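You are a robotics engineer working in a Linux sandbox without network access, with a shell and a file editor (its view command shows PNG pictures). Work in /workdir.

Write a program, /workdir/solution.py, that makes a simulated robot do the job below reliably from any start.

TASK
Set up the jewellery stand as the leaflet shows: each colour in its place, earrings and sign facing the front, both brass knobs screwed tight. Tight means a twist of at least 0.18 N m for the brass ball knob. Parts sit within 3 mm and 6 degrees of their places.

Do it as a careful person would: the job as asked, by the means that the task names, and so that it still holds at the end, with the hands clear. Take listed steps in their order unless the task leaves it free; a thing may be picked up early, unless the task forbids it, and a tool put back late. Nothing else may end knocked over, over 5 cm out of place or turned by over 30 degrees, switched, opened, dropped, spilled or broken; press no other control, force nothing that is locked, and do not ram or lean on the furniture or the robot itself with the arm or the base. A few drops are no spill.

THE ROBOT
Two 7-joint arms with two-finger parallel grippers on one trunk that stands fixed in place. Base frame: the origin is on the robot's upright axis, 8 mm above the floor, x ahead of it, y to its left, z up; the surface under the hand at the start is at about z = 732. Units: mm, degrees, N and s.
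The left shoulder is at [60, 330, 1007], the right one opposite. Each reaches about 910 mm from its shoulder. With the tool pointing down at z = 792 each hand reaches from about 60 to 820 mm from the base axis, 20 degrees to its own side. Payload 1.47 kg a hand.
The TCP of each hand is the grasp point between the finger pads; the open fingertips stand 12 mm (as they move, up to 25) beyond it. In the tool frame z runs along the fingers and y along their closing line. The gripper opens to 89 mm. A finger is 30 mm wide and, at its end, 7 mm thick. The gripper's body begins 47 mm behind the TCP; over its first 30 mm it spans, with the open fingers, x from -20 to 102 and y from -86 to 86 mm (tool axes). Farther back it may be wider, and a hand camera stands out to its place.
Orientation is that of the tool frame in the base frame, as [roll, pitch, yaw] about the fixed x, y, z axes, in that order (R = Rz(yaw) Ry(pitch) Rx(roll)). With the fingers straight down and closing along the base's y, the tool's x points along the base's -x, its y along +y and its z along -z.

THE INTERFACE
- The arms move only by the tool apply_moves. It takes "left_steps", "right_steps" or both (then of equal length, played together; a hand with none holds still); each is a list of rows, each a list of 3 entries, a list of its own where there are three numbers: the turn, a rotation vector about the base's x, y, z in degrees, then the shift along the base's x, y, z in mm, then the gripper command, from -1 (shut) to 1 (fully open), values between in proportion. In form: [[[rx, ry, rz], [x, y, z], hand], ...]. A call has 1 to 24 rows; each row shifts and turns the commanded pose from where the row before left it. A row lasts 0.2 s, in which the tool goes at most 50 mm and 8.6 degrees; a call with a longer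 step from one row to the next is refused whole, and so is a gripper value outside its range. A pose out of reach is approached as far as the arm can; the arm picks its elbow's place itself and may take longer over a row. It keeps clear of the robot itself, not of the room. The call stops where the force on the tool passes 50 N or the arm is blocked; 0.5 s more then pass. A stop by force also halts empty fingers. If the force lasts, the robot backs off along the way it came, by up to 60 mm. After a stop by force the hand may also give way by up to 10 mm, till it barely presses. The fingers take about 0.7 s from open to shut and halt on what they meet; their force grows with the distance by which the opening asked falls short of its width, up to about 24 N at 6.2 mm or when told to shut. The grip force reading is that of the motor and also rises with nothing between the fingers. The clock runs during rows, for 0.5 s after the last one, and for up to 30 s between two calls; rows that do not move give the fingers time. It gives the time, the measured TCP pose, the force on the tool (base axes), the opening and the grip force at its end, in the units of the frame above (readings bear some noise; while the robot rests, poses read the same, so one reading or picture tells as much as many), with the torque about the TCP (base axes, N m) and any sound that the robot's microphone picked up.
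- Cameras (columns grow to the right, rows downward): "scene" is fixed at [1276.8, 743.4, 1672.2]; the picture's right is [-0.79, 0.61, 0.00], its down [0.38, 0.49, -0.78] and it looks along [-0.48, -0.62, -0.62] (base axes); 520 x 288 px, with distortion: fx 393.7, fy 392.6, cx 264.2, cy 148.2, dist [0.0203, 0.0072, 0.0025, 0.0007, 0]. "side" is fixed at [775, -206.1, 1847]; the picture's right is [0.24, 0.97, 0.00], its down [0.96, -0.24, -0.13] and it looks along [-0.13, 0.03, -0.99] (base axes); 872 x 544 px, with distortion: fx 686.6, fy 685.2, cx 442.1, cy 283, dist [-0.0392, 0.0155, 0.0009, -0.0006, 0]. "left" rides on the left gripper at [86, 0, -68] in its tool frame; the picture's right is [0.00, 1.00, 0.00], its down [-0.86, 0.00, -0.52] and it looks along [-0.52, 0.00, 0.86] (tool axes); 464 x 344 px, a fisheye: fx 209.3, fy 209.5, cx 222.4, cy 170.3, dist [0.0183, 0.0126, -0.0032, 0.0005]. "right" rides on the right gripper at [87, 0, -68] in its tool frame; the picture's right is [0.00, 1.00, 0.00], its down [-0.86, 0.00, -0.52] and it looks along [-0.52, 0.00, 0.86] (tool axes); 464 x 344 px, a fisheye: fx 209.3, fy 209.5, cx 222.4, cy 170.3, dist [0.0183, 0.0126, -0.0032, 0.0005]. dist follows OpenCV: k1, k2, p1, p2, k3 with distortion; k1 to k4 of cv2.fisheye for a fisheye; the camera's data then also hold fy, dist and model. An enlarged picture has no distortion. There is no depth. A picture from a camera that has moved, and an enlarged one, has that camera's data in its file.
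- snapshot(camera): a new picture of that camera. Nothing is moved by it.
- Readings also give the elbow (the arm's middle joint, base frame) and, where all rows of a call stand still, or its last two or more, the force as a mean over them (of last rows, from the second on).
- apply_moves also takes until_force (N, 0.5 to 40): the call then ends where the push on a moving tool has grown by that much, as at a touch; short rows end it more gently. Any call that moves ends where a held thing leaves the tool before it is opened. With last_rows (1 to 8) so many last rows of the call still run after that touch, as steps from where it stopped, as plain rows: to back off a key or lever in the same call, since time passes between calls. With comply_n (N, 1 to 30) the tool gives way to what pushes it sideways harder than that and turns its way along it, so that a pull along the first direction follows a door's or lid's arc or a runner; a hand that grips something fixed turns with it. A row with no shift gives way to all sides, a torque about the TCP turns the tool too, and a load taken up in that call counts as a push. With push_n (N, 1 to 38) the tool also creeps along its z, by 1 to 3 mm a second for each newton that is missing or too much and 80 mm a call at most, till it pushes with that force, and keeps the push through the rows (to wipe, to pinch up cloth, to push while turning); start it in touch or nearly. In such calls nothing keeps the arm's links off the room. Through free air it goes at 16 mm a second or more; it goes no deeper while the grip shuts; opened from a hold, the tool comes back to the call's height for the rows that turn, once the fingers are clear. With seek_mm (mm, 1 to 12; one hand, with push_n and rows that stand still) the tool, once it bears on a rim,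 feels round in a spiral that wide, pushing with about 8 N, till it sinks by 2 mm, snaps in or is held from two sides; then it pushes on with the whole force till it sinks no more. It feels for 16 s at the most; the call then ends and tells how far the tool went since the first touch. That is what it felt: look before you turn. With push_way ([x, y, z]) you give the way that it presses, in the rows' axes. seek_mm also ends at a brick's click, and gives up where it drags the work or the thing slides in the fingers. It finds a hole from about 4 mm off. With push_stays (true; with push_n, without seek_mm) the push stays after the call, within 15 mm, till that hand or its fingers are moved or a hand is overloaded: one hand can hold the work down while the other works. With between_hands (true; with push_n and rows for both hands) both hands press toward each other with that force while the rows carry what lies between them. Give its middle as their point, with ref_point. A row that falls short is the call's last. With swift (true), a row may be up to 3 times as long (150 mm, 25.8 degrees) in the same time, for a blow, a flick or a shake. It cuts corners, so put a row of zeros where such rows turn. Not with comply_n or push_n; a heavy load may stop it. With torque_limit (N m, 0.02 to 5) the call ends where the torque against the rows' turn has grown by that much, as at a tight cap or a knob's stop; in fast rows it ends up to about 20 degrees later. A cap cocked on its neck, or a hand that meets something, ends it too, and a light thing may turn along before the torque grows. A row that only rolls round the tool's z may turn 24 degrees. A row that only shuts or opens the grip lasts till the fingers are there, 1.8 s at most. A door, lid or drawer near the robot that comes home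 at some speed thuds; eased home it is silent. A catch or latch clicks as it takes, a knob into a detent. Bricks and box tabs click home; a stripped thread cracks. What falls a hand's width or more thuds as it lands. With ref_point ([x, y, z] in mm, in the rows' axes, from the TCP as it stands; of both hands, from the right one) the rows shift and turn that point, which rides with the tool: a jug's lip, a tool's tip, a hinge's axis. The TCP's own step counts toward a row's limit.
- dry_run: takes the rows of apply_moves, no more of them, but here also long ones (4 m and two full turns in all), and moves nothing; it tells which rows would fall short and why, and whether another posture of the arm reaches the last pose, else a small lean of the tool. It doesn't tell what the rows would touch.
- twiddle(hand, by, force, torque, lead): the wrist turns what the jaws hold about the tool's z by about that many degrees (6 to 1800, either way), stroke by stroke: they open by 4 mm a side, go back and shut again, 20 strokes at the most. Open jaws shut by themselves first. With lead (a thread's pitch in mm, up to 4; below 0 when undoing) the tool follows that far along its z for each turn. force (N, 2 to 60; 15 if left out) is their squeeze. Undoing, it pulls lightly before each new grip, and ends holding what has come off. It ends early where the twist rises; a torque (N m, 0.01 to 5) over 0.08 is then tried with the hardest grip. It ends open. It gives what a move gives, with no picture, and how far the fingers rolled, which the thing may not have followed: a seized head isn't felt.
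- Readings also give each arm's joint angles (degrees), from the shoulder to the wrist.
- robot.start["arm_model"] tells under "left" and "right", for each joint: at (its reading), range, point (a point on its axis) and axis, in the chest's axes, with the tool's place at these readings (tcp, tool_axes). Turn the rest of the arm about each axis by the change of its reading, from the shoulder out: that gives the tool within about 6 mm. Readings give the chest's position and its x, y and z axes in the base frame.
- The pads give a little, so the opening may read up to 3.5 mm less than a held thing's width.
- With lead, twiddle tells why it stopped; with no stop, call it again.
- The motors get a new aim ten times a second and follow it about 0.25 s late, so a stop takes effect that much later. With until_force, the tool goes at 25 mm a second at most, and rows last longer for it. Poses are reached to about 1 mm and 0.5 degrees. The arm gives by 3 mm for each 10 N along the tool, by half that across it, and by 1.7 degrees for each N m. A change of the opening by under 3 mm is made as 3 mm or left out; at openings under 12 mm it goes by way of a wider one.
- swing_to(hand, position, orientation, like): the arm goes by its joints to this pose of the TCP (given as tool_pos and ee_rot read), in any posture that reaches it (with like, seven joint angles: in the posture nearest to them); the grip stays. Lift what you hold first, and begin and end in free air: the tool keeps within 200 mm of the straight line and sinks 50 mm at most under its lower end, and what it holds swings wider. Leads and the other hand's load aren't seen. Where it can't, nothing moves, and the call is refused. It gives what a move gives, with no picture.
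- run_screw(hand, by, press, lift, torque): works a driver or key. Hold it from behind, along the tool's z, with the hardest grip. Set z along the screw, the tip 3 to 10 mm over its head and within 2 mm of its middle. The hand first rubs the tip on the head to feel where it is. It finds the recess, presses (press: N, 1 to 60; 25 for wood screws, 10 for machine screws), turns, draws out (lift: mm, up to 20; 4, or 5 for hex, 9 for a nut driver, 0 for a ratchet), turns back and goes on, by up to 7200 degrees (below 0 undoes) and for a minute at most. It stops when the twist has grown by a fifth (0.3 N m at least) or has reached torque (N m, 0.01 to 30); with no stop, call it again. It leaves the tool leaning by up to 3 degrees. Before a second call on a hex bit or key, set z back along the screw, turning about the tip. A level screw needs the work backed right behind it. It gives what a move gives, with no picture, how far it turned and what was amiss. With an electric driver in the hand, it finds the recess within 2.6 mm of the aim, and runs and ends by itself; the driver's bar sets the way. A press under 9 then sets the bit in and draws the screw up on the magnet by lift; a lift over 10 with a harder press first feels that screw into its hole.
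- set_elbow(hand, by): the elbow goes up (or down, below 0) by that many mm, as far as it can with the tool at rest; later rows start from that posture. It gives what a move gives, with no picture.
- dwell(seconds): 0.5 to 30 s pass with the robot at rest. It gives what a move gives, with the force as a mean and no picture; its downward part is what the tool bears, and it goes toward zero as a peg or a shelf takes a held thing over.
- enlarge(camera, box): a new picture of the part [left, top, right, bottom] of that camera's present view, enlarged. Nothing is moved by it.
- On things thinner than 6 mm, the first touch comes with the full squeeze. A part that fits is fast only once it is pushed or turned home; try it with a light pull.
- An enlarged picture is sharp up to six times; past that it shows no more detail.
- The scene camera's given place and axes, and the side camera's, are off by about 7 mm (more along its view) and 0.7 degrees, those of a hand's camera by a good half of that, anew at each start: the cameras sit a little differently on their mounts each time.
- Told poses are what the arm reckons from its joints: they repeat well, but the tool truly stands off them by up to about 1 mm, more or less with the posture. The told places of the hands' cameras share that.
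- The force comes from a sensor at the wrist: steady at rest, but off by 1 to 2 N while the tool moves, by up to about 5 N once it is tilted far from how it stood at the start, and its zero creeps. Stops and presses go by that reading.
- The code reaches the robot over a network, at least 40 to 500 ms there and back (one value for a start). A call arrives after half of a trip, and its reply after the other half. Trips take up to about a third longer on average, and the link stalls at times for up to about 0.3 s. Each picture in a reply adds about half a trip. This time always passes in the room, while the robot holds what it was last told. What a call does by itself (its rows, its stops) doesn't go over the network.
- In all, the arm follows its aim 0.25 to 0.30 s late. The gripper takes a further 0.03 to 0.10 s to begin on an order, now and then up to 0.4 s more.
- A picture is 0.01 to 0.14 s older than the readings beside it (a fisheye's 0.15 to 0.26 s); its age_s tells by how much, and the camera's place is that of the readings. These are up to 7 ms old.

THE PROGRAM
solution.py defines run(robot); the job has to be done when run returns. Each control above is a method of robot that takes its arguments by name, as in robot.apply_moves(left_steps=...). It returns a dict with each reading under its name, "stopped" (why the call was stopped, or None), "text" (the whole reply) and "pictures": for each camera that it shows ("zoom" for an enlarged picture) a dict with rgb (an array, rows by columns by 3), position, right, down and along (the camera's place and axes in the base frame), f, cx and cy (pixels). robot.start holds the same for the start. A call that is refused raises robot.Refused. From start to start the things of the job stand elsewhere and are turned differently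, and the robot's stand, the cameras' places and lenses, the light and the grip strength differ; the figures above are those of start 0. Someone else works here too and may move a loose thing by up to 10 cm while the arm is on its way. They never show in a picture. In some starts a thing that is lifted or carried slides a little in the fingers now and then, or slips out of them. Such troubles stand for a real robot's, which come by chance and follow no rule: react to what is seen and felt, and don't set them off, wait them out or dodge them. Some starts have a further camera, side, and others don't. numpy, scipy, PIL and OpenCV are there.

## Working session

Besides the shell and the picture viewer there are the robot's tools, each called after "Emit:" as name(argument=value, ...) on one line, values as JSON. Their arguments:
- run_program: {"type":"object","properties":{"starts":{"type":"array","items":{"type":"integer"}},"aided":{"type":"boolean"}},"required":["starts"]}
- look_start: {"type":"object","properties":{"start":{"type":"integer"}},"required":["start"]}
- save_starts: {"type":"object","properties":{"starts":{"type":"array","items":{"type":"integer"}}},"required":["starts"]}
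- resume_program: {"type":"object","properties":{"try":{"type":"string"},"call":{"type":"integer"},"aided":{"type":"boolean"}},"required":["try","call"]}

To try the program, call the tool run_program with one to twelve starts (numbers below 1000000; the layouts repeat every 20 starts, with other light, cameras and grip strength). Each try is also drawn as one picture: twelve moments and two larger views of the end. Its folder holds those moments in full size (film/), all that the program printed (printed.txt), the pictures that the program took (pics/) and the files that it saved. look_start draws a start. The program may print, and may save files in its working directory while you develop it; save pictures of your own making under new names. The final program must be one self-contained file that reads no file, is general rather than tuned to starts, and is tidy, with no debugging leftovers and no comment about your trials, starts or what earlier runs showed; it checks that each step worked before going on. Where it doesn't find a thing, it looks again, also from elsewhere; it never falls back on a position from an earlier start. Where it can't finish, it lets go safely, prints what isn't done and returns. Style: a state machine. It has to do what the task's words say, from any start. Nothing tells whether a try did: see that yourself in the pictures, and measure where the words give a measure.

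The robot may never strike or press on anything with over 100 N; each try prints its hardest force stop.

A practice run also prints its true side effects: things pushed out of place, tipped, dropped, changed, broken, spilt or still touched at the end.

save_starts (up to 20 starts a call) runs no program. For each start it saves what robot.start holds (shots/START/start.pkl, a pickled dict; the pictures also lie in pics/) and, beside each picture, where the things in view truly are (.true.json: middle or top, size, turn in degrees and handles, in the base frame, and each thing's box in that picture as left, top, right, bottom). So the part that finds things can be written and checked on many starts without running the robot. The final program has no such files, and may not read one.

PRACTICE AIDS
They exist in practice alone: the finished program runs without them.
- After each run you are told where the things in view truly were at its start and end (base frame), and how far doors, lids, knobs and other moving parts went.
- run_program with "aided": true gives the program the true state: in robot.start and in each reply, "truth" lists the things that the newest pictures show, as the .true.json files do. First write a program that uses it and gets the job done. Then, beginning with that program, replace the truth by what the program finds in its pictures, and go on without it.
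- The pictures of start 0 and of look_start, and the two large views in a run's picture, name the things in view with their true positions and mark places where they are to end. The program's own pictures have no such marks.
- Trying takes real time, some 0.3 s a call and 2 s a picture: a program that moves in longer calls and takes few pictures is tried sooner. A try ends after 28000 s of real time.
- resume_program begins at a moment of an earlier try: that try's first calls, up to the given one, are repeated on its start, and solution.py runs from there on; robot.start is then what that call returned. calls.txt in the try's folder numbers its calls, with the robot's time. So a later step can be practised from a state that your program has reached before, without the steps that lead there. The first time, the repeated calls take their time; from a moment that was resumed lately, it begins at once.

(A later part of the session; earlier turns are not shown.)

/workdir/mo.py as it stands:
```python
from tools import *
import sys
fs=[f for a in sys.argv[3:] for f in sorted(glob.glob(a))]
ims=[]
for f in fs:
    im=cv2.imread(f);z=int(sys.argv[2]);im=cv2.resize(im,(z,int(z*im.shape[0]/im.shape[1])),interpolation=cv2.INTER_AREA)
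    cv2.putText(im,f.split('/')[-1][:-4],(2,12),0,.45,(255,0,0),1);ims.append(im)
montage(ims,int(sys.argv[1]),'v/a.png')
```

```bash
cd /workdir && cat o0.txt o1.txt; grep -h 'verify_[cs]' runs/026_*/log.txt | cut -c1-100 | column -c 170; grep -v -E '^   fit (on_app|find)' runs/026_start56/log.txt | grep -A200 'locate_sign' | cut -c1-140 | head -90
```

```text
20 poR0 poR0 brR1 knR0 knR0 coR0 coR0 coR1R8R0 riL1 riL0 riL3 caL5 caR2 caL2 paL0R2 paL0R2 paL3 siL3 23s
26 poR1 poR0 br{kn}R1{kn}R2D78/0R3 knR2 knR1 coR2R9R2 coR15R1 coR10R1 riL2 riL1 riL7 caL6 caL3 caL2 paL0R8R6 paL1R8R8 paL3 siL4 47s
42 poR0 poR0 br{kn}R0{kn}R0D54/0R2 knR1 knR0 coR0 coR0 coR10R0 riL3 riL2 riL1 caXXXX caR3 caL5R4 caL5R4 paL1R9R1 paL1R9R2 paL2R9R3 siL11 45s
44 poR1 poR0 br{kn}R0{kn}R1D54/0R2 knR1 knR1 coR1 coR0 coR2R9R0 riL1 riL1 riL0 caL6 caL3 caL2 paL3R4 pa(21s)L3R4 paL3 siL3 49s
47 poR1 poR0 brR2 knR1 knR0 coR1 coR0 coR9R0 riL0 riL0 riL0 caL4 caL2 caL2 paL3R1 paL3 paL1 siL3 15s
49 poR0 poR0 brR1 knR0 knR0 coR0 coR1 coR12R0 riL2 riL1 riL1 ca(22s)L4R5 caL7 caL4 pa(8s)L2R3 pa(8s)L3R3 paL6 siL7 73s
51 poR2 poR0 brR1 knR2 knXXXX co(27s)R10R1 co(21s)R2(13s)R8R0 coR1R8R0 riR4 riL3 riL3 caL2R2 caR3 caL3 paL4 paL4 paL3 siL3 94s
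53 poR0L0 poR0 br{kn}R0{kn}R0D54/0R3 knL1 knR1 coR4 coR2 coR1 riL0 riL0 riL0 caL3 caL2 caL2 paL2 paL1 paL0 siL1 20s
56 poR2 poR0 brR1 knR2 knR0 coR1 coR0 coR9R0 riL0 riL0 riL0 caL3 caL2 caL2 paL3 paL1 paL1 siL2 14s
58 poR0 poR0 brR1 knR0 knR0 coR0 coR1 coR2 riL2 riL1 riL0 caL4R5 caR2 caL4 paL7R1 paL8R1 paL7 siL8 21s
21 poR1 poR0 br{kn}R1{kn}R1D66/0R2 knR2 knR0 coR1 coR4 coR12R0 riL1 riL0 ri(14s)L9L0 caL3 caL2 caL2 paL1R7 paL4 paL1 siL2 37s
35 poR1 poR0 br{kn}R1{kn}R1D66/0R2 knR2 knR0 coXXXX coR5R8R0 coR11R0 coR2R9R1 riL0 riL0 riL0 caL3 caL2 caL2 paL2R3 paL2 paL1 siL2 45s
43 poR1 poR0 br{kn}R2{kn}R2{co}R0D78/10R4 knR1 knR0 coR1 coR0 coR13R1 riL1 riL0 riL0 caL3 caL2 caL2 paL1R2 paL3 paL1 siL1 18s
45 poR0 poR0 brR1 knR1 knR0 coR0 coR8R0 coR12R0 riL0 riL0 riL0 caL3 caL2 caL2 paL5 paL1 paL1 siL2 22s
48 poR0L0 poR0 br{kn}R1{kn}R1D66/0R5 knL2 knR1 coR3 coL1 coR2 riL0 riL0 riL7 caL3 caL2 caL2 paL6 paL1 paL1 siL3 16s
50 poR0 poR0 brR1 knR0 knR11R0 coR0 coR1 co(9s)R1 riL1 riL0 riL0 caL4 caL2 caL2 paL1R1 paL5 paL1 siL2 34s
52 poR8 poR0 br{kn}R0D54/0R4 knL4 knR11R0 coR4 coL1 coR9R1 riL0 riL0 riL1 caL3 caL3 caL2 paL5 paL2 paL1 siL5 37s
54 poR1L0 poR1 br{kn}(13s)R2D102/20R6 knR9 knR6R2 coL4 coR2 co(13s)R10R2 riL0 riL0 riL0 ca(9s)L3 caL2 caXXXX paL5 paL1 paL0 siL1 81s
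57 poR1 poR0 br{kn}R2{kn}R1D78/0R3 knR2 knR0 coR1 coR0 coR0 riL1 riL0 riL0 caL4 caL2 caL2 paL0R5 paL5 paL2 siL2 37s
59 poR0 poR0 br{kn}R0{kn}R0D54/0R1 knR1 knR0 coR0 coR13R0 coR12R0 riL1 riL0 riL0 caL4 caL2 caL2 paL1R1 paL5 paL1 siL2 24s
265 locate_sign0 black sign [660.6 465.8 763. ] tilt 1 [ 0.5 -0.3  2.3] 1s
265 plan_sign0 left cost 1.6  goal lean 7/7 tilt 0 19 19 0s
271 grasp_sign0 2.9 21.7 [0.3 0.1 0.1] 0s
   regrip True [ 14.8  -0.5  -3.7   1.  -11.1  -1.1] sup 0.80
274 align_sign0 0s
   regrip True [ 5.3 -0.4  0.4  1.2  2.2 -0.5] sup 0.63
277 align_sign0 0s
   regrip True [ -3.7  -0.3   4.6   1.3 -12.3  -0.4] sup 0.72
280 align_sign0 0s
   regrip False [-0.  -1.1 -0.1  2.  -0.3  0.4] sup 0.76
   fit anchor plinth [ 0.   0.1  0.3 -0.  -0.  -0. ] sup [80. 84.] free [-0.  -0.   0.1 -0.1 -0.2 -0. ]
   press [-2.9  0.8 -0.4] [-1.2  0.5  5.7]
   press [ 0.  -0.1 -0.1] [0.5 0.4 6.5]
289 seat_sign0 SETBACK the black sign does not go into its place
289 recover_sign0 0s
   regrip False [-0.2 -0.  -0.1  0.3 -0.3 -0. ] sup 0.59
   fit anchor jewellery tray [ 0.8  0.7  0.  -0.   0.  -0.1] sup [89. 89.] free [ 0.1 -0.   0.2 -0.2  0.2  0. ]
   press [-3.7 -1.3 -0.1] [-0.2 -0.2  5.1]
   press [-0.3  0.1 -0.1] [0.8 0.4 5.3]
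298 seat_sign0 CARRY [-4.4 -0.7 44.7  0.6 -2.4  0.2] [ 0.8  0.2 -0.2] 0s
   regrip False [ 0.   0.4  0.  -1.4 -0.4 -0.3] sup 0.62
   fit anchor jewellery tray [ 0. -0. -0. -0.  0.  0.] sup [88. 92.] free [-0.   0.  -0.1 -0.2  0.1  0. ]
   press [-2.3 -0.9  0.3] [-0.3 -0.3  4.8]
   press [ 0.   0.  -0.1] [0.  0.4 6.1]
307 seat_sign0 CARRY [-2.  -0.7 44.8  0.7 -1.3  0.2] [ 0.7  0.4 -0.4] 0s
   regrip True [ 2.9 -0.4  0.7  1.2  0.9  0.1] sup 0.68
310 align_sign0 0s
   regrip False [-0.8  0.6 -0.2 -1.4 -0.6 -0. ] sup 0.60
   fit anchor jewellery tray [ 0.3  0.2 -0.  -0.   0.  -0. ] sup [86. 88.] free [ 0.   0.  -0.1 -0.2  0.2  0. ]
   press [-2.5 -0.3 -0.2] [-0.1  0.2  5.7]
   press [0.  0.1 0.1] [0.5 0.1 5.8]
319 seat_sign0 SETBACK the black sign does not go into its place
319 recover_sign0 0s
   regrip True [ 3.2 -0.4  0.8  1.3  0.3  0.4] sup 0.65
322 align_sign0 0s
   regrip False [-0.   0.5  0.  -1.5 -1.1 -0.3] sup 0.57
   fit anchor jewellery tray [ 0.1 -0.3 -0.  -0.   0.  -0. ] sup [88. 88.] free [ 0.1  0.   0.  -0.2  0.2  0. ]
   press [-1.1 -0.5  0.2] [-0.3  0.5  5.8]
   press [-0.4  0.1 -0.1] [1.3 0.1 4.8]
331 seat_sign0 CARRY [-2.6 -0.2 44.3  0.4 -0.6 -0.2] [ 0.8  0.4 -0.3] 0s
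   regrip False [ 2.4  0.6  0.7 -2.   1.7 -1.5] sup 0.69
   fit anchor jewellery tray [-0.2  0.4 -0.  -0.   0.  -0. ] sup [87. 89.] free [ 0.   0.  -0.2 -0.1  0.2  0. ]
   press [-0.2  0.   0. ] [0.7 0.8 5.4]
   press [-0.2  0.   0. ] [0.1 0.3 6. ]
340 seat_sign0 CARRY [-0.4  0.4 43.3  0.3 -0.3  0.1] [ 0.6  0.7 -0.2] 0s
   regrip False [ 2.   0.2  0.5 -0.2  0.9  0.2] sup 0.74
   fit anchor jewellery tray [ 0.1 -0.1 -0.  -0.   0.  -0. ] sup [87. 86.] free [ 0.   0.  -0.2 -0.2  0.2  0. ]
   press [-1.   0.3  0. ] [-0.5  0.6  6. ]
   press [0.5 0.3 0. ] [0.2 0.4 6.3]
349 seat_sign0 SETBACK the black sign does not go into its place
349 recover_sign0 0s
   regrip False [ 2.8 -0.2  0.6  0.4 -1.2 -0.2] sup 0.68
   fit anchor jewellery tray [ 0.  -0.2 -0.  -0.   0.   0. ] sup [86. 88.] free [ 0.1  0.  -0.1 -0.1  0.3  0. ]
   press [-1.6 -0.5  0.5] [-0.1  0.4  5.9]
   press [-0.1  0.   0. ] [0.3 0.7 4.8]
358 seat_sign0 CARRY [-1.5  0.2 43.   0.1 -1.   0.4] [ 0.6  0.5 -0.3] 0s
   regrip False [ 1.  -0.2  0.2  0.2 -0.  -0.3] sup 0.63
   fit anchor jewellery tray [ 0.1  0.2 -0.  -0.   0.   0. ] sup [87. 87.] free [ 0.   0.  -0.2 -0.1  0.2  0. ]
   press [-1.4 -0.4  0.2] [0.2 0.2 4.6]
   press [ 0.  -0.1  0. ] [0.5 0.7 5.1]
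367 seat_sign0 CARRY [-1.7  0.  43.   0.3 -0.7 -0.1] [ 0.7  0.4 -0.4] 0s
   regrip True [ -1.4   0.2 -12.5   0.4  15.5   0.7] sup 0.74
370 align_sign0 0s
   regrip True [-6.1  1.   0.2 -0.1 -1.2 -1.8] sup 0.64
373 align_sign0 SETBACK the black sign keeps sliding in the fingers
373 recover_sign0 0s
   regrip True [-1.3  0.1  0.  -0.5 -4.8  0.4] sup 0.64
376 align_sign0 0s
   regrip False [ 0.1 -0.3  0.  -0.1 -3.5 -0.3] sup 0.65
   fit anchor jewellery tray [ 0.  -0.2 -0.  -0.   0.  -0. ] sup [77. 82.] free [ 0.3 -0.   0.1 -0.2  0.4  0.1]
   press [-4.1 -1.5  0.4] [-0.1 -0.6  5.3]
   press [ 0.3  0.3 -0.2] [1.1 0.8 6.2]
385 seat_sign0 CARRY [-3.1 -0.3 47.2  1.1 -1.9  1. ] [ 0.6  0.4 -0.4] 0s
   regrip False [ 1.1 -0.2  0.1  0.7  1.6  0.3] sup 0.64
   fit anchor jewellery tray [ 0.   0.4 -0.  -0.   0.  -0. ] sup [87. 88.] free [ 0.2 -0.   0.2 -0.2  0.4  0. ]
   press [-3.8 -0.9  0.2] [-2.3 -0.6  6.6]
   press [ 0.5  0.5 -0.1] [0.1 0.2 5.6]
394 seat_sign0 CARRY [-3.7  0.2 45.   0.8 -3.   0.7] [ 0.6  0.1 -0.7] 0s
   regrip False [-2.   0.1 -0.2 -0.3 -2.1 -0.3] sup 0.66
   fit anchor jewellery tray [ 0.2 -0.2 -0.  -0.   0.  -0. ] sup [76. 88.] free [ 0.2 -0.1 -0.  -0.2  0.3  0.1]
   press [-3.1 -0.9  0.5] [-0.7 -0.2  5.7]
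   press [-0.1  0.2  0. ] [ 0.5 -0.3  5.6]
403 seat_sign0 SETBACK the black sign does not go into its place
403 recover_sign0 0s
   regrip False [-0.2 -0.4 -0.   0.6 -0.   0.1] sup 0.63
   fit anchor jewellery tray [ 0.1  0.  -0.  -0.   0.   0. ] sup [86. 85.] free [ 0.3 -0.   0.1 -0.1  0.5  0. ]
   press [-3.5 -1.2  0. ] [-1.9 -0.6  6.9]
   press [-0.2  0.2  0. ] [ 0.5 -0.4  5.7]
412 seat_sign0 CARRY [-4.3 -0.3 45.4  0.6 -3.3  0.8] [ 0.8  0.2 -0.7] 0s
   regrip False [-0.7 -0.2 -0.1  0.3  0.1 -0.1] sup 0.58bash: column: command not found
```

```bash
cd /workdir && grep -h 'verify_[cs]' runs/026_*/log.txt | cut -c1-70 | paste - - ;  python3 mo.py 5 380 'runs/026_start56/o026[8]*' 'runs/026_start56/o027[34679]*' 'runs/026_start56/o0290*' 'runs/026_start56/o0291*' 'runs/026_start56/o0369*' 'runs/026_start56/o0372*'; grep -h -E 'regrip|plan_|seat_|SETBACK' runs/026_start{42,51}/log.txt | cut -c1-80 | paste - - | head -120
```

```text
82 verify_card0 False [ 0.5  3.9 -0.5] [-0.4  6.5 -0. ] 0s	110 verify_card1 False [0.1 0.2 0. ] [-0.5 -1.3 -0.1] 0s
125 verify_card1 False [-2.6 -0.5 -0.8] [ 0.2 -6.3 -0.3] 0s	146 verify_card1 False [-2.7  0.1 -0.8] [ 0.4 -6.4 -0.3] 0s
167 verify_card1 True [0.8 2.1 0.1] [ 1.2 -0.1 -0.2] 0s	296 verify_card2 True [ 0.4 -0.3 -0.1] [-0.   1.1 -0.2] 0s
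493 verify_sign0 False [ 0.3 -0.2 -1.2] [-0.8 -0.2  0.1] 0s	512 verify_sign0 True [ 0.4 -1.  -1. ] [-0.9 -0.3  0.2] 0s
63 verify_card0 False [-2.4  1.4 -0.3] [ 0.2 -6.2 -0.1] 0s	102 verify_card0 True [ 1.1 -1.5  0.2] [ 0.3 -0.3  0.9] 0s
123 verify_card1 False [ 1.6 -1.3 -0.5] [-0.3  4.9 -0.1] 0s	144 verify_card1 True [-0.   0.9 -0. ] [ 0.1  0.8 -1.9] 0s
165 verify_card2 False [ 0.7 -2.4  0.3] [-0.1  1.1  0.5] 0s	180 verify_card2 False [-3.  -0.2 -0.5] [-0.5 -6.3  0.2] 0s
201 verify_card2 True [ 0.9 -1.   0. ] [-1.   0.7  0. ] 0s	303 verify_sign0 False [-1.2  4.4  1. ] [ 2.2 -4.7 -0. ] 0s
324 verify_sign0 False [-2.1 -0.2 -0.1] [ 0.5 -6.1 -0.1] 0s	345 verify_sign0 True [ 0.2 -1.2 -0.3] [-0.9  0.1 -0.4] 0s
267 verify_card1 False [-2.1 -1.8  0.2] [ 0.  -2.   1.9] 0s	282 verify_card1 True [-1.6 -0.4 -0.4] [-0.6 -3.4  0. ] 0s
307 verify_card0 False [-1.9 -2.6  0.2] [ 0.7 -4.8  0.1] 0s	340 verify_card0 False [ 2.3 -0.2 -1.2] [-0.6  6.2 -0.2] 0s
364 verify_card0 False [ 2.5 -0.6 -1. ] [-0.9  6.2 -0.4] 0s	397 verify_card0 False [ 2.1 -0.4 -0.8] [-0.7  5.  -0.3] 0s
437 verify_card2 True [-0.5 -2.9  0.3] [-0.7 -1.5  0.3] 0s	518 verify_sign0 False [-0.   0.1  0. ] [-0.1 -0.2 -1.1] 0s
757 verify_card1 True [-0.6 -1.2 -0.2] [-0.5  0.2  0.2] 0s	787 verify_card0 False [-2.9 -0.3 -0.6] [-0.2 -6.2  0.2] 0s
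808 verify_card0 True [ 0.1 -0.8  0.3] [-1.3 -0.1 -0.1] 0s	63 verify_card0 False [-2.6  0.6 -0.4] [ 0.2 -6.1 -0.3] 0s
85 verify_card0 False [ 2.4  1.6 -1.1] [1.1 6.3 0.3] 0s	106 verify_card0 True [-1.1  1.6 -0.2] [1.2 0.4 0.1] 0s
129 verify_card1 False [ 0.5 -1.8 -0. ] [-1.3  0.8 -1.2] 0s	144 verify_card1 False [-2.4  0.2 -0.5] [-0.3 -6.   0.1] 0s
166 verify_card1 True [ 0.6 -1.4  0. ] [-0.6  0.9  0.3] 0s	188 verify_card2 False [ 0.5 -1.8  0.3] [-0.8  0.5  0. ] 0s
203 verify_card2 True [ 0.2  1.6 -0. ] [-0.1 -0.6  0.5] 0s	463 verify_sign0 True [-0.2 -1.1 -0.8] [-1.   0.2 -0.1] 0s
44 plan_card0 left cost 5.4  [733.6 -30.3 755.3] lean 31/31 tilt 0 18 18 0s	   regrip False [ 0.1 -0.6 -0.1 -0.5 -0.  -0.1] sup 0.81
56 seat_card0 RELEASE [ 0.3 -0.5 -2.2 -0.4 -0.2 -0. ] [-0.1 -0.8  5.6] 0s	65 plan_card0 right cost 3.5  goal lean 25/25 tilt 0 18 18 0s
   regrip False [ 0.2  0.   0.1 -0.1  0.4 -0.1] sup 0.83	77 seat_card0 RELEASE [ 1.4 -0.3 -1.3  0.3  0.1  0.1] [-0.8 -0.2  6.2] 0s
92 plan_card1 right cost 2.9  goal lean 25/25 tilt 0 18 18 0s	   regrip False [-0.2 -0.1 -0.1 -0.2  0.4 -0. ] sup 0.81
105 seat_card1 RELEASE [ 1.   0.1 -2.2  0.1 -0.1  0. ] [-0.2  0.2  6.4] 0s	110 plan_card1 right cost 1.6  goal lean 13/13 tilt 0 18 18 0s
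   regrip False [ 0.9  0.2  0.2 -0.3  0.4  0.4] sup 0.82	120 seat_card1 RELEASE [ 0.8 -0.2 -0.2 -0.1  0.  -0.2] [-0.2  0.5  5.6] 0s
130 plan_card1 right cost 1.6  goal lean 9/7 tilt 0 18 18 0s	   regrip False [ 0.2  0.4  0.  -0.2  0.4 -0.7] sup 0.74
141 seat_card1 RELEASE [ 1.1 -0.5 -1.8  0.3 -0.   0.3] [0.3 0.1 5.7] 0s	151 plan_card1 right cost 1.6  goal lean 9/7 tilt 0 18 18 0s
   regrip False [ 0.9  0.3  0.1 -0.   0.3 -0.1] sup 0.74	162 seat_card1 RELEASE [ 1.   0.2 -1.9  0.  -0.2  0.1] [-0.3  0.2  5.6] 0s
172 plan_card2 left cost 5.5  goal lean 31/31 tilt 0 18 18 0s	   regrip False [ 2.5 -0.4 -1.5 -0.7 -0.3  0.4] sup 0.70
188 seat_card2 CARRY [-0.2  1.5 31.2 -2.   0.3  0. ] [ 0.3 -0.5  0.3] 0s	   regrip False [-1.4  0.2  0.8 -0.1 -0.3 -0.3] sup 0.81
197 seat_card2 CARRY [ 0.3  0.8 30.4 -1.6  0.4 -0.3] [ 0.4 -0.4  0.6] 0s	   regrip True [-15.8  -1.9  -5.    0.5 -22.4   0.2] sup 0.83
   regrip False [-1.3 -0.5  0.2 -0.9  0.1  0.3] sup 0.77	209 seat_card2 SETBACK the yellow card does not go into its place
   regrip True [10.2  1.9 -0.5  0.3 13.8 -0.2] sup 0.89	   regrip False [ 0.2 -0.2 -0.1 -0.1 -0.5  0.1] sup 0.88
221 seat_card2 CARRY [-0.1  0.3 40.4 -0.6  0.2  0.2] [ 0.1 -0.3  0.3] 0s	   regrip False [-0.9  0.3  0.4  0.5  0.3 -0.5] sup 0.88
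230 seat_card2 CARRY [ 0.6  0.8 39.7 -0.7  0.4 -0.3] [ 0.  -0.5  0.1] 0s	   regrip False [-1.2  0.3  0.5  0.5 -0.  -0.2] sup 0.82
239 seat_card2 SETBACK the yellow card does not go into its place	   regrip False [-1.3 -0.   0.5 -0.7 -0.6  0.3] sup 0.83
248 seat_card2 CARRY [ 0.1  0.5 37.4 -1.8  0.1  0.1] [ 0.  -0.6  0. ] 0s	   regrip False [-1.2 -0.4  0.5 -0.3 -0.4  0.2] sup 0.93
257 seat_card2 CARRY [-0.   1.  36.  -1.5  0.7 -0.5] [-0.1 -0.6  0. ] 0s	   regrip False [-0.7  0.9  0.2 -0.3 -0.7 -0. ] sup 0.90
266 seat_card2 CARRY [ 0.4  3.  34.1 -3.   0.   0.1] [ 0.1 -0.5  0.1] 0s	   regrip False [-1.1  0.2  0.4 -0.1 -0.3 -0.2] sup 0.96
271 seat_card2 RELEASE [ 1.6  1.8  4.2 -0.6  0.1  0. ] [-0.3  0.2  5.9] 0s	280 plan_card2 left cost 5.9  goal lean 32/31 tilt 0 18 18 0s
   regrip False [ 0.1 -0.5  0.  -0.1 -0.1 -0.2] sup 0.91	291 seat_card2 RELEASE [ 1.1  0.1 -1.6 -0.4 -0.2 -0.1] [-0.4 -0.5  6.4] 0s
301 plan_pad0 left cost 1.4  [550.9 263.9 743.3] lean 13/13 tilt 0 56 56 4s	   regrip False [-0.9 -0.6 -0.2 -0.2 -1.5 -0. ] sup 0.74
318 plan_pad0 right cost 8.6  [ 516.4 -495.3  743.3] lean 43/43 tilt 0 56 56 2s	   regrip True [ 0.6 -0.1  1.1 -0.2  7.5 -0.1] sup 0.81
   regrip False [ 0.2 -0.2 -0.2  0.6 -0.5  0.6] sup 0.70	342 plan_pad0 right cost 1.2  goal lean 13/13 tilt 0 56 56 0s
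   regrip False [-0.3 -0.2 -0.1 -0.3 -1.4 -0. ] sup 0.76	354 seat_pad0 RELEASE [-1.5  0.1  1.3 -0.2 -0.1  0. ] [-0.2  0.4  5.9] 0s
362 plan_pad1 left cost 1.3  [551.4 264.  743.3] lean 13/13 tilt 0 56 56 4s	   regrip False [-0.7 -0.5 -0.2 -0.5 -1.6  0.2] sup 0.75
379 plan_pad1 right cost 8.6  [ 515.9 -495.2  743.3] lean 43/43 tilt 0 56 56 2s	   regrip True [ 0.6 -0.2  1.1 -0.3  7.6  0.1] sup 0.83
   regrip False [ 0.  -0.1 -0.   0.2 -0.   0.3] sup 0.77	402 plan_pad1 right cost 1.9  goal lean 13/13 tilt 0 56 56 0s
   regrip False [ 0.1 -0.5  0.   0.4 -0.9  0.2] sup 0.79	414 seat_pad1 RELEASE [-1.1 -0.3  1.   0.1  0.1  0.1] [1.4 0.2 5.4] 0s
422 plan_pad2 left cost 1.9  [551.  264.  743.3] lean 13/13 tilt 0 56 56 3s	   regrip False [-0.1 -0.7 -0.   0.6 -1.3  0.2] sup 0.77
439 plan_pad2 right cost 8.8  [ 515.9 -495.2  743.3] lean 49/49 tilt 0 56 56 2s	   regrip False [ 1.9  0.2 -0.7 -0.4 -1.   0.1] sup 0.87
458 plan_pad2 right cost 3.3  goal lean 19/19 tilt 0 56 56 0s	   regrip False [-0.1  0.2 -0.  -1.3 -0.8 -1. ] sup 0.78
469 seat_pad2 RELEASE [-0.6 -0.5  1.4 -0.5  0.3  0.4] [ 0.4 -0.7  6.2] 0s	477 plan_sign0 left cost 11.4  goal lean 25/25 tilt 0 74 74 0s
   regrip False [-0.1 -0.5 -0.1 -0.4 -0.1 -0.5] sup 0.77	488 seat_sign0 RELEASE [-0.1  0.3 -2.3 -0.6 -0.8  0.1] [ 0.  -0.6  5.5] 0s
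493 plan_sign0 right cost 11.4  goal lean 31/31 tilt 0 74 74 0s	   regrip False [-0.5 -0.7 -0.3  0.2 -0.1  0.3] sup 0.82
507 seat_sign0 RELEASE [ 0.2  0.1 -1.1 -0.4 -0.1  0.1] [-0.3  0.1  5.2] 0s	44 plan_card2 left cost 6.5  goal lean 37/37 tilt 0 18 18 0s
   regrip True [ -5.7  -0.   -3.2  -0.5 -17.4   0.7] sup 0.80	   regrip False [ 2.   0.  -0.7  0.   0.5 -0.2] sup 0.73
63 seat_card2 CARRY [-0.7  1.4 30.3  0.   0.9 -0.5] [ 0.2  0.1 -0.5] 0s	   regrip False [-0.2 -0.1  0.1 -0.1  0.3  0. ] sup 0.77
72 seat_card2 CARRY [-0.1  0.4 29.4  0.   0.3 -0.4] [ 0.  -0.1 -0.3] 0s	   regrip False [-0.6  0.4  0.2 -0.   0.9 -0.1] sup 0.73
81 seat_card2 SETBACK the yellow card does not go into its place	   regrip False [ 0.7  0.3 -0.3  0.1  0.6 -0.3] sup 0.83
91 seat_card2 CARRY [-1.5 -0.6 31.6  1.2  0.1 -0.3] [ 0.2  0.5 -0.3] 0s	   regrip False [-0.2 -0.3  0.1  0.1 -0.   0.1] sup 0.89
100 seat_card2 CARRY [-0.8  0.3 31.9  0.9  0.3 -0.2] [ 0.1  0.1 -0.5] 0s	   regrip False [-0.3  0.2  0.1  0.   0.2 -0.1] sup 0.91
109 seat_card2 CARRY [-0.4 -0.5 31.8  1.6  0.4  0. ] [-0.1  0.6 -0.5] 0s	   regrip False [-0.6 -0.2  0.2  0.1  0.6  0. ] sup 0.91
118 seat_card2 SETBACK the yellow card does not go into its place	126 plan_card2 left cost 7.1  goal lean 38/37 tilt 0 18 18 0s
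   regrip False [-0.   0.6 -0.  -0.4  0.4 -0.6] sup 0.85	142 seat_card2 CARRY [ 0.   1.6 29.9 -1.9  1.2 -0.7] [ 0.1  0.1 -0.2] 0s
   regrip False [-0.   0.4 -0.  -0.3  0.   0.4] sup 0.87	151 seat_card2 CARRY [-0.9  1.2 30.  -1.2  1.  -0.4] [0.2 0.3 0. ] 0s
   regrip False [ 0.  -0.3  0.   0.  -0.2 -0.2] sup 0.89	160 seat_card2 CARRY [ 0.2  1.3 30.2 -1.2  0.8 -0.5] [0.  0.1 0. ] 0s
   regrip False [-0.  -0.1 -0.   0.  -0.1  0.2] sup 0.87	169 seat_card2 SETBACK the yellow card does not go into its place
   regrip True [ 4.9 -0.8 -7.5  0.4  1.4 -0. ] sup 0.93	   regrip False [ 0.1  0.1  0.1 -0.1  0.1  0.2] sup 0.86
182 seat_card2 CARRY [-0.2  0.1 31.3 -0.3  0.8  0.1] [ 0.3  0.8 -0.6] 0s	   regrip False [ 0.2  0.4  0.1 -0.2 -0.3 -0.2] sup 0.94
191 seat_card2 CARRY [ 0.3 -1.5 32.7  1.6  0.8  0.3] [-0.2  0.7 -0.7] 0s	   regrip False [-0.6  0.  -0.4 -0.1 -0.4  0.3] sup 0.94
200 seat_card2 SETBACK the yellow card does not go into its place	   regrip False [ 0.2 -0.4  0.2  0.1  0.3  0.1] sup 0.92
209 seat_card2 CARRY [ 0.2 -0.9 31.5  0.1  1.1  0.1] [ 0.2  0.7 -0.2] 0s	   regrip False [-0.2 -0.1 -0.1 -0.1 -0.5 -0.1] sup 0.93
218 seat_card2 CARRY [-0.7 -2.2 32.1  0.9 -0.3 -0. ] [ 0.4  0.8 -0.4] 0s	   regrip False [ 0.   0.3 -0.   0.3  0.  -0.2] sup 0.91
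227 seat_card2 CARRY [-0.3 -0.8 32.8 -0.1  0.8  0. ] [ 0.1  0.3 -0.6] 0s	   regrip False [-0.2  0.2 -0.1 -0.1 -0.4 -0. ] sup 0.92
236 seat_card2 SETBACK the yellow card does not go into its place	244 plan_card2 SETBACK no grip takes the yellow card to its place for now
248 plan_card1 right cost 3.3  goal lean 18/19 tilt 0 18 18 0s	   regrip False [-1.6  0.7  0.5 -0.6 -0.2 -1. ] sup 0.73
262 seat_card1 RELEASE [ 0.  -0.7 -2.5 -0.1 -0.1 -0.1] [ 1.1 -1.2  5.8] 0s	267 plan_card1 right cost 0.5  goal lean 2/0 tilt 0 18 18 0s
   regrip False [-0.4  0.2 -0.   0.2 -0.4  0.3] sup 0.92	277 seat_card1 RELEASE [ 0.6  0.2  0.8 -0.3  0.1  0.3] [-0.2 -0.7  5.5] 0s
287 plan_card0 left cost 2.2  goal lean 13/13 tilt 0 18 18 0s	   regrip False [ 0.2  0.1  0.  -0.8  1.9  0.4] sup 0.81
302 seat_card0 RELEASE [ 0.8  0.6 -4.  -0.6  0.4  0. ] [-0.1  1.8  5.7] 0s	312 plan_card0 right cost 0.6  goal lean 9/7 tilt 0 18 18 0s
318 grasp_card0 SETBACK the pink card has slipped out of the fingers	324 plan_card0 right cost 0.6  goal lean 8/7 tilt 0 18 18 0s
   regrip False [1.2 0.2 0.1 0.  1.1 0.1] sup 0.92	335 seat_card0 RELEASE [ 0.7  0.3  1.8 -0.   0.1  0.1] [0.4 0.3 5.6] 0s
345 plan_card0 right cost 0.4  goal lean 5/0 tilt 0 18 18 0s	   regrip True [ 5.2 -0.1  0.  -0.1  1.9  0.5] sup 0.79
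   regrip False [-1.   0.5  0.   0.2 -1.2 -0.1] sup 0.89	359 seat_card0 RELEASE [ 0.4 -0.  -0.6 -0.1 -0.2  0.4] [-0.1 -0.5  6.3] 0s
369 plan_card0 right cost 0.4  goal lean 5/0 tilt 0 18 18 0s	375 grasp_card0 SETBACK the pink card has slipped out of the fingers
381 plan_card0 right cost 0.4  goal lean 5/0 tilt 0 18 18 0s	   regrip False [ 2.3  0.4  0.  -0.3  1.1  0.2] sup 0.90
392 seat_card0 RELEASE [ 1.  -1.6  0.7  0.2  0.2  0.2] [-1.  -1.6  6.4] 0s	407 plan_card2 SETBACK no grip takes the yellow card to its place for now
411 plan_card2 SETBACK no grip takes the yellow card to its place for now	415 plan_card2 right cost 6.0  goal lean 34/31 tilt 0 18 18 1s
   regrip True [ -8.    0.1  -3.1  -0.1 -14.    0.4] sup 0.89	   regrip False [ 2.3 -0.  -0.7 -0.   0.8  0.2] sup 0.89
432 seat_card2 RELEASE [ 0.6  2.7  1.4 -1.9  0.4  0.1] [1.1 1.1 5. ] 0s	442 plan_pad2 left cost 2.1  goal lean 19/19 tilt 0 56 56 0s
   regrip False [ 0.2  0.4  0.1  0.  -1.1  0.3] sup 0.66	455 seat_pad2 RELEASE [ 0.2  1.1 -0.4 -0.  -0.1 -0.1] [1.1 0.6 5.5] 0s
463 plan_pad1 left cost 3.9  goal lean 19/19 tilt 0 56 56 0s	   regrip False [ 0.1  0.4  2.5  0.2 -2.9  0.1] sup 0.83
474 seat_pad1 RELEASE [ 0.7 -0.5  0.9  0.2 -0.1 -0. ] [ 1.6 -0.1  5.3] 0s	482 plan_pad0 left cost 2.2  goal lean 19/19 tilt 0 56 56 0s
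   regrip False [0.2 0.2 0.1 1.3 0.2 1.1] sup 0.72	493 seat_pad0 RELEASE [-0.3 -0.1  1.4 -0.  -1.3 -0. ] [-1.5  1.5  5.8] 0s
501 plan_sign0 left cost 2.4  goal lean 19/19 tilt 0 19 19 0s	   regrip False [2.8 0.2 1.  0.4 2.  0.1] sup 0.75
513 seat_sign0 RELEASE [ 1.1 -0.2  3.4  0.4 -0.3  0.2] [-0.4  0.4  6.5] 0s	518 plan_sign0 right cost 0.5  goal lean 0/0 tilt 0 19 19 0s
   regrip True [12.3  0.6 -7.1 -1.5 27.5 -0. ] sup 0.75	   regrip True [-3.6 -1.7  1.9  1.2  0.5  2.9] sup 0.77
   regrip False [ 0.9  0.4 -0.5 -0.   0.2  0.1] sup 0.77	541 seat_sign0 CARRY [-1.8  0.  33.  -0.9  0.4 -0.4] [ 1.3 -0.1 -0.6] 0s
   regrip False [-1.  -0.4  0.6  0.1  0.2 -0.1] sup 0.70	550 seat_sign0 SETBACK the black sign does not go into its place
   regrip True [-4.4 -0.1  2.4  0.6  0.4 -1. ] sup 0.73	   regrip False [-1.5 -0.1  0.8 -0.5  0.3  0.7] sup 0.74
562 seat_sign0 CARRY [-1.4  0.2 32.4 -0.3  0.5 -0.1] [ 1.4  0.3 -0.7] 0s	   regrip False [-1.   0.3  0.6  0.4  0.4 -0.6] sup 0.76
571 seat_sign0 CARRY [-1.9 -0.3 32.5  0.   0.1  0.1] [ 1.6  0.3 -0.7] 0s	   regrip False [-0.  -0.4  0.  -0.6  0.8  1. ] sup 0.75
580 seat_sign0 SETBACK the black sign does not go into its place	   regrip False [ 0.2  0.1 -0.1  0.4 -0.6 -0.5] sup 0.74
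589 seat_sign0 CARRY [-1.6 -0.2 32.3 -0.3  0.3 -0.3] [ 1.6  0.3 -0.7] 0s	   regrip False [-0.8  0.3  0.4  0.1 -0.7 -0.1] sup 0.82
598 seat_sign0 CARRY [-1.2  0.  32.9 -0.2  0.6  0. ] [ 1.2  0.5 -0.7] 0s	   regrip False [-0.5 -0.5  0.3 -0.5  0.9  0.5] sup 0.73
607 seat_sign0 CARRY [-0.7  0.6 32.7 -0.1  1.  -0.3] [ 1.6  0.2 -0.3] 0s	   regrip False [ 0.6  0.2 -0.3  0.2 -0.5 -0.3] sup 0.82
616 seat_sign0 SETBACK the black sign does not go into its place	624 plan_sign0 right cost 0.9  goal lean 6/13 tilt 0 19 19 0s
   regrip True [  9.9   1.3 -16.6   0.1  -1.7  -0.5] sup 0.78	   regrip True [-5.6 -0.8  8.9  0.   1.6  0.5] sup 0.86
   regrip False [-0.  -0.1 -0.   0.4  0.3 -0.5] sup 0.74	646 seat_sign0 CARRY [ 0.9  3.5 32.  -1.7  1.1 -0. ] [0.3 0.4 0.5] 0s
   regrip True [ -0.4  -0.3   2.7  -0.2 -28.3   0.6] sup 0.87	649 align_sign0 SETBACK the black sign keeps sliding in the fingers
   regrip True [-1.5  0.  -2.2 -1.3 -8.5  1.1] sup 0.90	   regrip False [-1.4  0.7 -0.8  0.9 -0.1 -1.6] sup 0.75
673 plan_card0 right cost 0.5  goal lean 6/0 tilt 0 18 18 0s	   regrip False [ 0.2 -0.  -0.   0.3  1.  -0.3] sup 0.88
688 seat_card0 CARRY [-1.4  0.5 41.9  0.6 -0.5  0.2] [ 0.9  0.1 -0.4] 0s	   regrip False [-0.3  0.2  0.   0.  -0.2 -0.2] sup 0.93
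691 align_card0 SETBACK the plinth is no longer where it was	   regrip False [ 0.4 -0.2 -0.  -0.3  0.1  0.4] sup 0.88
694 align_card0 SETBACK the plinth is no longer where it was	740 plan_card1 right cost 0.5  goal lean 7/0 tilt 0 18 18 0s
   regrip False [-2.8  0.2 -0.  -0.2  0.3  0.2] sup 0.87	752 seat_card1 RELEASE [ 0.6  0.1 -1.1  0.  -0.1 -0. ] [0.  0.  5.4] 0s
762 plan_card0 right cost 0.4  goal lean 5/0 tilt 0 18 18 0s	   regrip False [ 1.   0.6  0.  -0.2 -0.5  0.2] sup 0.86
777 seat_card0 CARRY [-0.8 -0.7 38.7  0.3 -0.3  0.2] [0.9 0.1 0.1] 0s	   regrip False [ 1.8 -0.4  0.  -0.  -0.7  0.1] sup 0.85
782 seat_card0 RELEASE [ 0.  -0.5  4.4 -0.2  0.3  0. ] [0.7 0.3 4.7] 0s	792 plan_card0 right cost 0.6  goal lean 8/7 tilt 0 18 18 0s
   regrip False [1.3 0.  0.2 0.3 0.6 0.2] sup 0.93	803 seat_card0 RELEASE [ 0.5  0.6  1.6 -0.4  0.1 -0. ] [ 0.1 -0.5  6.4] 0s
829 plan_sign0 right cost 9.0  goal lean 35/49 tilt 0 19 19 0s	832 approach_sign0 SETBACK the black sign is no longer where it was
837 plan_sign0 right cost 2.8  goal lean 26/25 tilt 0 19 19 0s	840 approach_sign0 SETBACK the black sign is no longer where it was
845 plan_sign0 SETBACK no grip takes the black sign to its place for now	849 plan_sign0 left cost 7.0  goal lean 19/13 tilt 0 74 74 0s
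853 approach_sign0 SETBACK the black sign is no longer where it was	858 plan_sign0 SETBACK too many attempts
```

View /workdir/v/a.png

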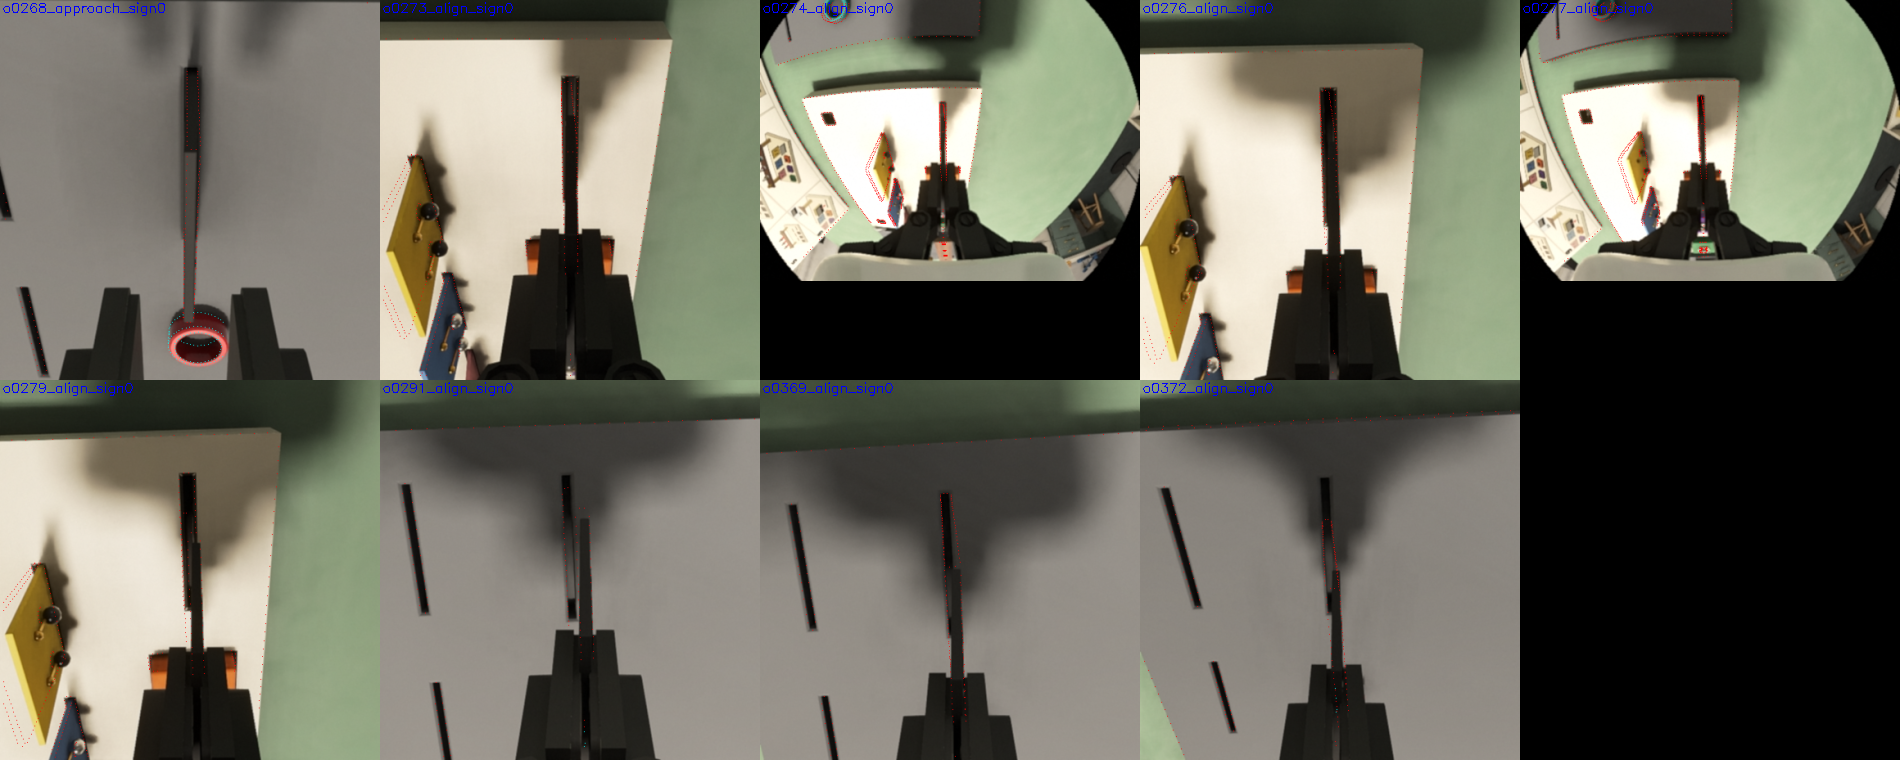

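```bash
cd /workdir && grep -A22 '^126 locate' runs/026_start51/log.txt | cut -c1-130; grep -B6 -A6 'slipped' runs/026_start47/log.txt | cut -c1-150; grep -B1 -A3 'slipped' runs/026_start51/log.txt | cut -c1-150;  python3 mo.py 5 380 'runs/026_start51/o005[2-6]*' 'runs/026_start51/o012[3-9]*' 'runs/026_start51/o013*' 'runs/026_start51/o017[0-4]*'
```

```text
126 locate_card2 yellow card [691.8 202.5 779.7] tilt 5 [ -1.3  -5.4 -12.6] 1s
126 plan_card2 left cost 7.1  goal lean 38/37 tilt 0 18 18 0s
   fit on_approach card [-1.8 -3.3  0.  -0.  -0.   0.4] sup [53.] free [ 0.3 -0.  -2.3 -0.3 -0.8 -0.2]
132 grasp_card2 2.4 24.4 [ 0.   0.9 -0.2] 0s
   regrip False [-0.   0.6 -0.  -0.4  0.4 -0.6] sup 0.85
   fit anchor plinth [-0.1  0.8  0.1 -0.  -0.  -0.1] sup [95. 75.] free [-0.   0.  -0.1 -0.1 -0.   0. ]
   press [ 1.2  1.  -5.5] [0.7 1.8 5.6]
   press [ 0.6  0.3 -0.5] [0.5 0.6 6.2]
142 seat_card2 CARRY [ 0.   1.6 29.9 -1.9  1.2 -0.7] [ 0.1  0.1 -0.2] 0s
   regrip False [-0.   0.4 -0.  -0.3  0.   0.4] sup 0.87
   fit anchor plinth [-0.4 -0.1 -0.3 -0.  -0.  -0. ] sup [90. 73.] free [-0.   0.  -0.1 -0.1 -0.   0. ]
   press [ 1.5  1.2 -4.5] [0.6 1.8 5.7]
   press [ 0.5  0.4 -0.4] [1.  1.2 6. ]
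151 seat_card2 CARRY [-0.9  1.2 30.  -1.2  1.  -0.4] [0.2 0.3 0. ] 0s
   regrip False [ 0.  -0.3  0.   0.  -0.2 -0.2] sup 0.89
   fit anchor plinth [ 0.2  0.1 -0.  -0.   0.   0. ] sup [91. 73.] free [-0.   0.  -0.1 -0.   0.   0. ]
   press [ 1.7  1.2 -4.5] [0.4 1.9 5.7]
   press [ 0.2  0.5 -0.8] [0.1 0.8 5.8]
160 seat_card2 CARRY [ 0.2  1.3 30.2 -1.2  0.8 -0.5] [0.  0.1 0. ] 0s
   regrip False [-0.  -0.1 -0.   0.  -0.1  0.2] sup 0.87
   fit anchor plinth [ 0.1  0.  -0.1 -0.  -0.  -0. ] sup [91. 77.] free [-0.   0.  -0.1 -0.1 -0.1  0. ]
   press [ 1.9  1.9 -7.3] [0.5 1.4 5.5]
   press [ 0.2  1.1 -0.9] [0.1 1.9 5.5]
   fit find_in pink card 0.85 [ 1.1  1.5 -0.5 -0.1 -6.2 -0.1]
63 verify_card0 False [-2.4  1.4 -0.3] [ 0.2 -6.2 -0.1] 0s
68 locate_card0 pink card [679.5 -79.4 782.5] tilt 6 [-0.5 -1.2 -1. ] 1s
68 plan_card0 right cost 0.6  goal lean 6/0 tilt 0 18 18 0s
   fit on_approach card [ 0.3 -0.3  0.  -0.  -0.   0.1] sup [77.] free [ 0.1 -0.9 -1.  -0.6 -0.3  0. ]
   call 76 apply_moves stopped in row 6 (right hand): the held thing left the tool; the commanded pose is now the measured one []
76 grasp_card0 SETBACK the pink card has slipped out of the fingers
77 recover_card0 0s
82 locate_card0 pink card [679.6 -79.  783.6] tilt 6 [ -0.5   0.9 -12.5] 1s
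82 plan_card0 right cost 0.6  goal lean 6/0 tilt 0 18 18 0s
   fit on_approach card [-0.5 -5.   0.  -0.  -0.  -0.5] sup [70.] free [ 0.3  0.7 -2.1 -2.1 -0.2 -0.1]
89 grasp_card0 2.3 22.8 [ 0.  -0.3 -0.7] 0s
   regrip True [7.3 0.4 0.  0.  1.6 0.2] sup 0.85
   call 318 apply_moves stopped in row 6 (right hand): the held thing left the tool; the commanded pose is now the measured one []
318 grasp_card0 SETBACK the pink card has slipped out of the fingers
319 recover_card0 0s
324 locate_card0 pink card [665.  -48.9 789.6] tilt 6 [ -0.3  -7.9 -10.9] 1s
324 plan_card0 right cost 0.6  goal lean 8/7 tilt 0 18 18 0s
--
   call 375 apply_moves stopped in row 6 (right hand): the held thing left the tool; the commanded pose is now the measured one []
375 grasp_card0 SETBACK the pink card has slipped out of the fingers
376 recover_card0 0s
381 locate_card0 pink card [659.2 -45.4 787.7] tilt 5 [  1.5   1.8 -12.2] 1s
381 plan_card0 right cost 0.4  goal lean 5/0 tilt 0 18 18 0s
```

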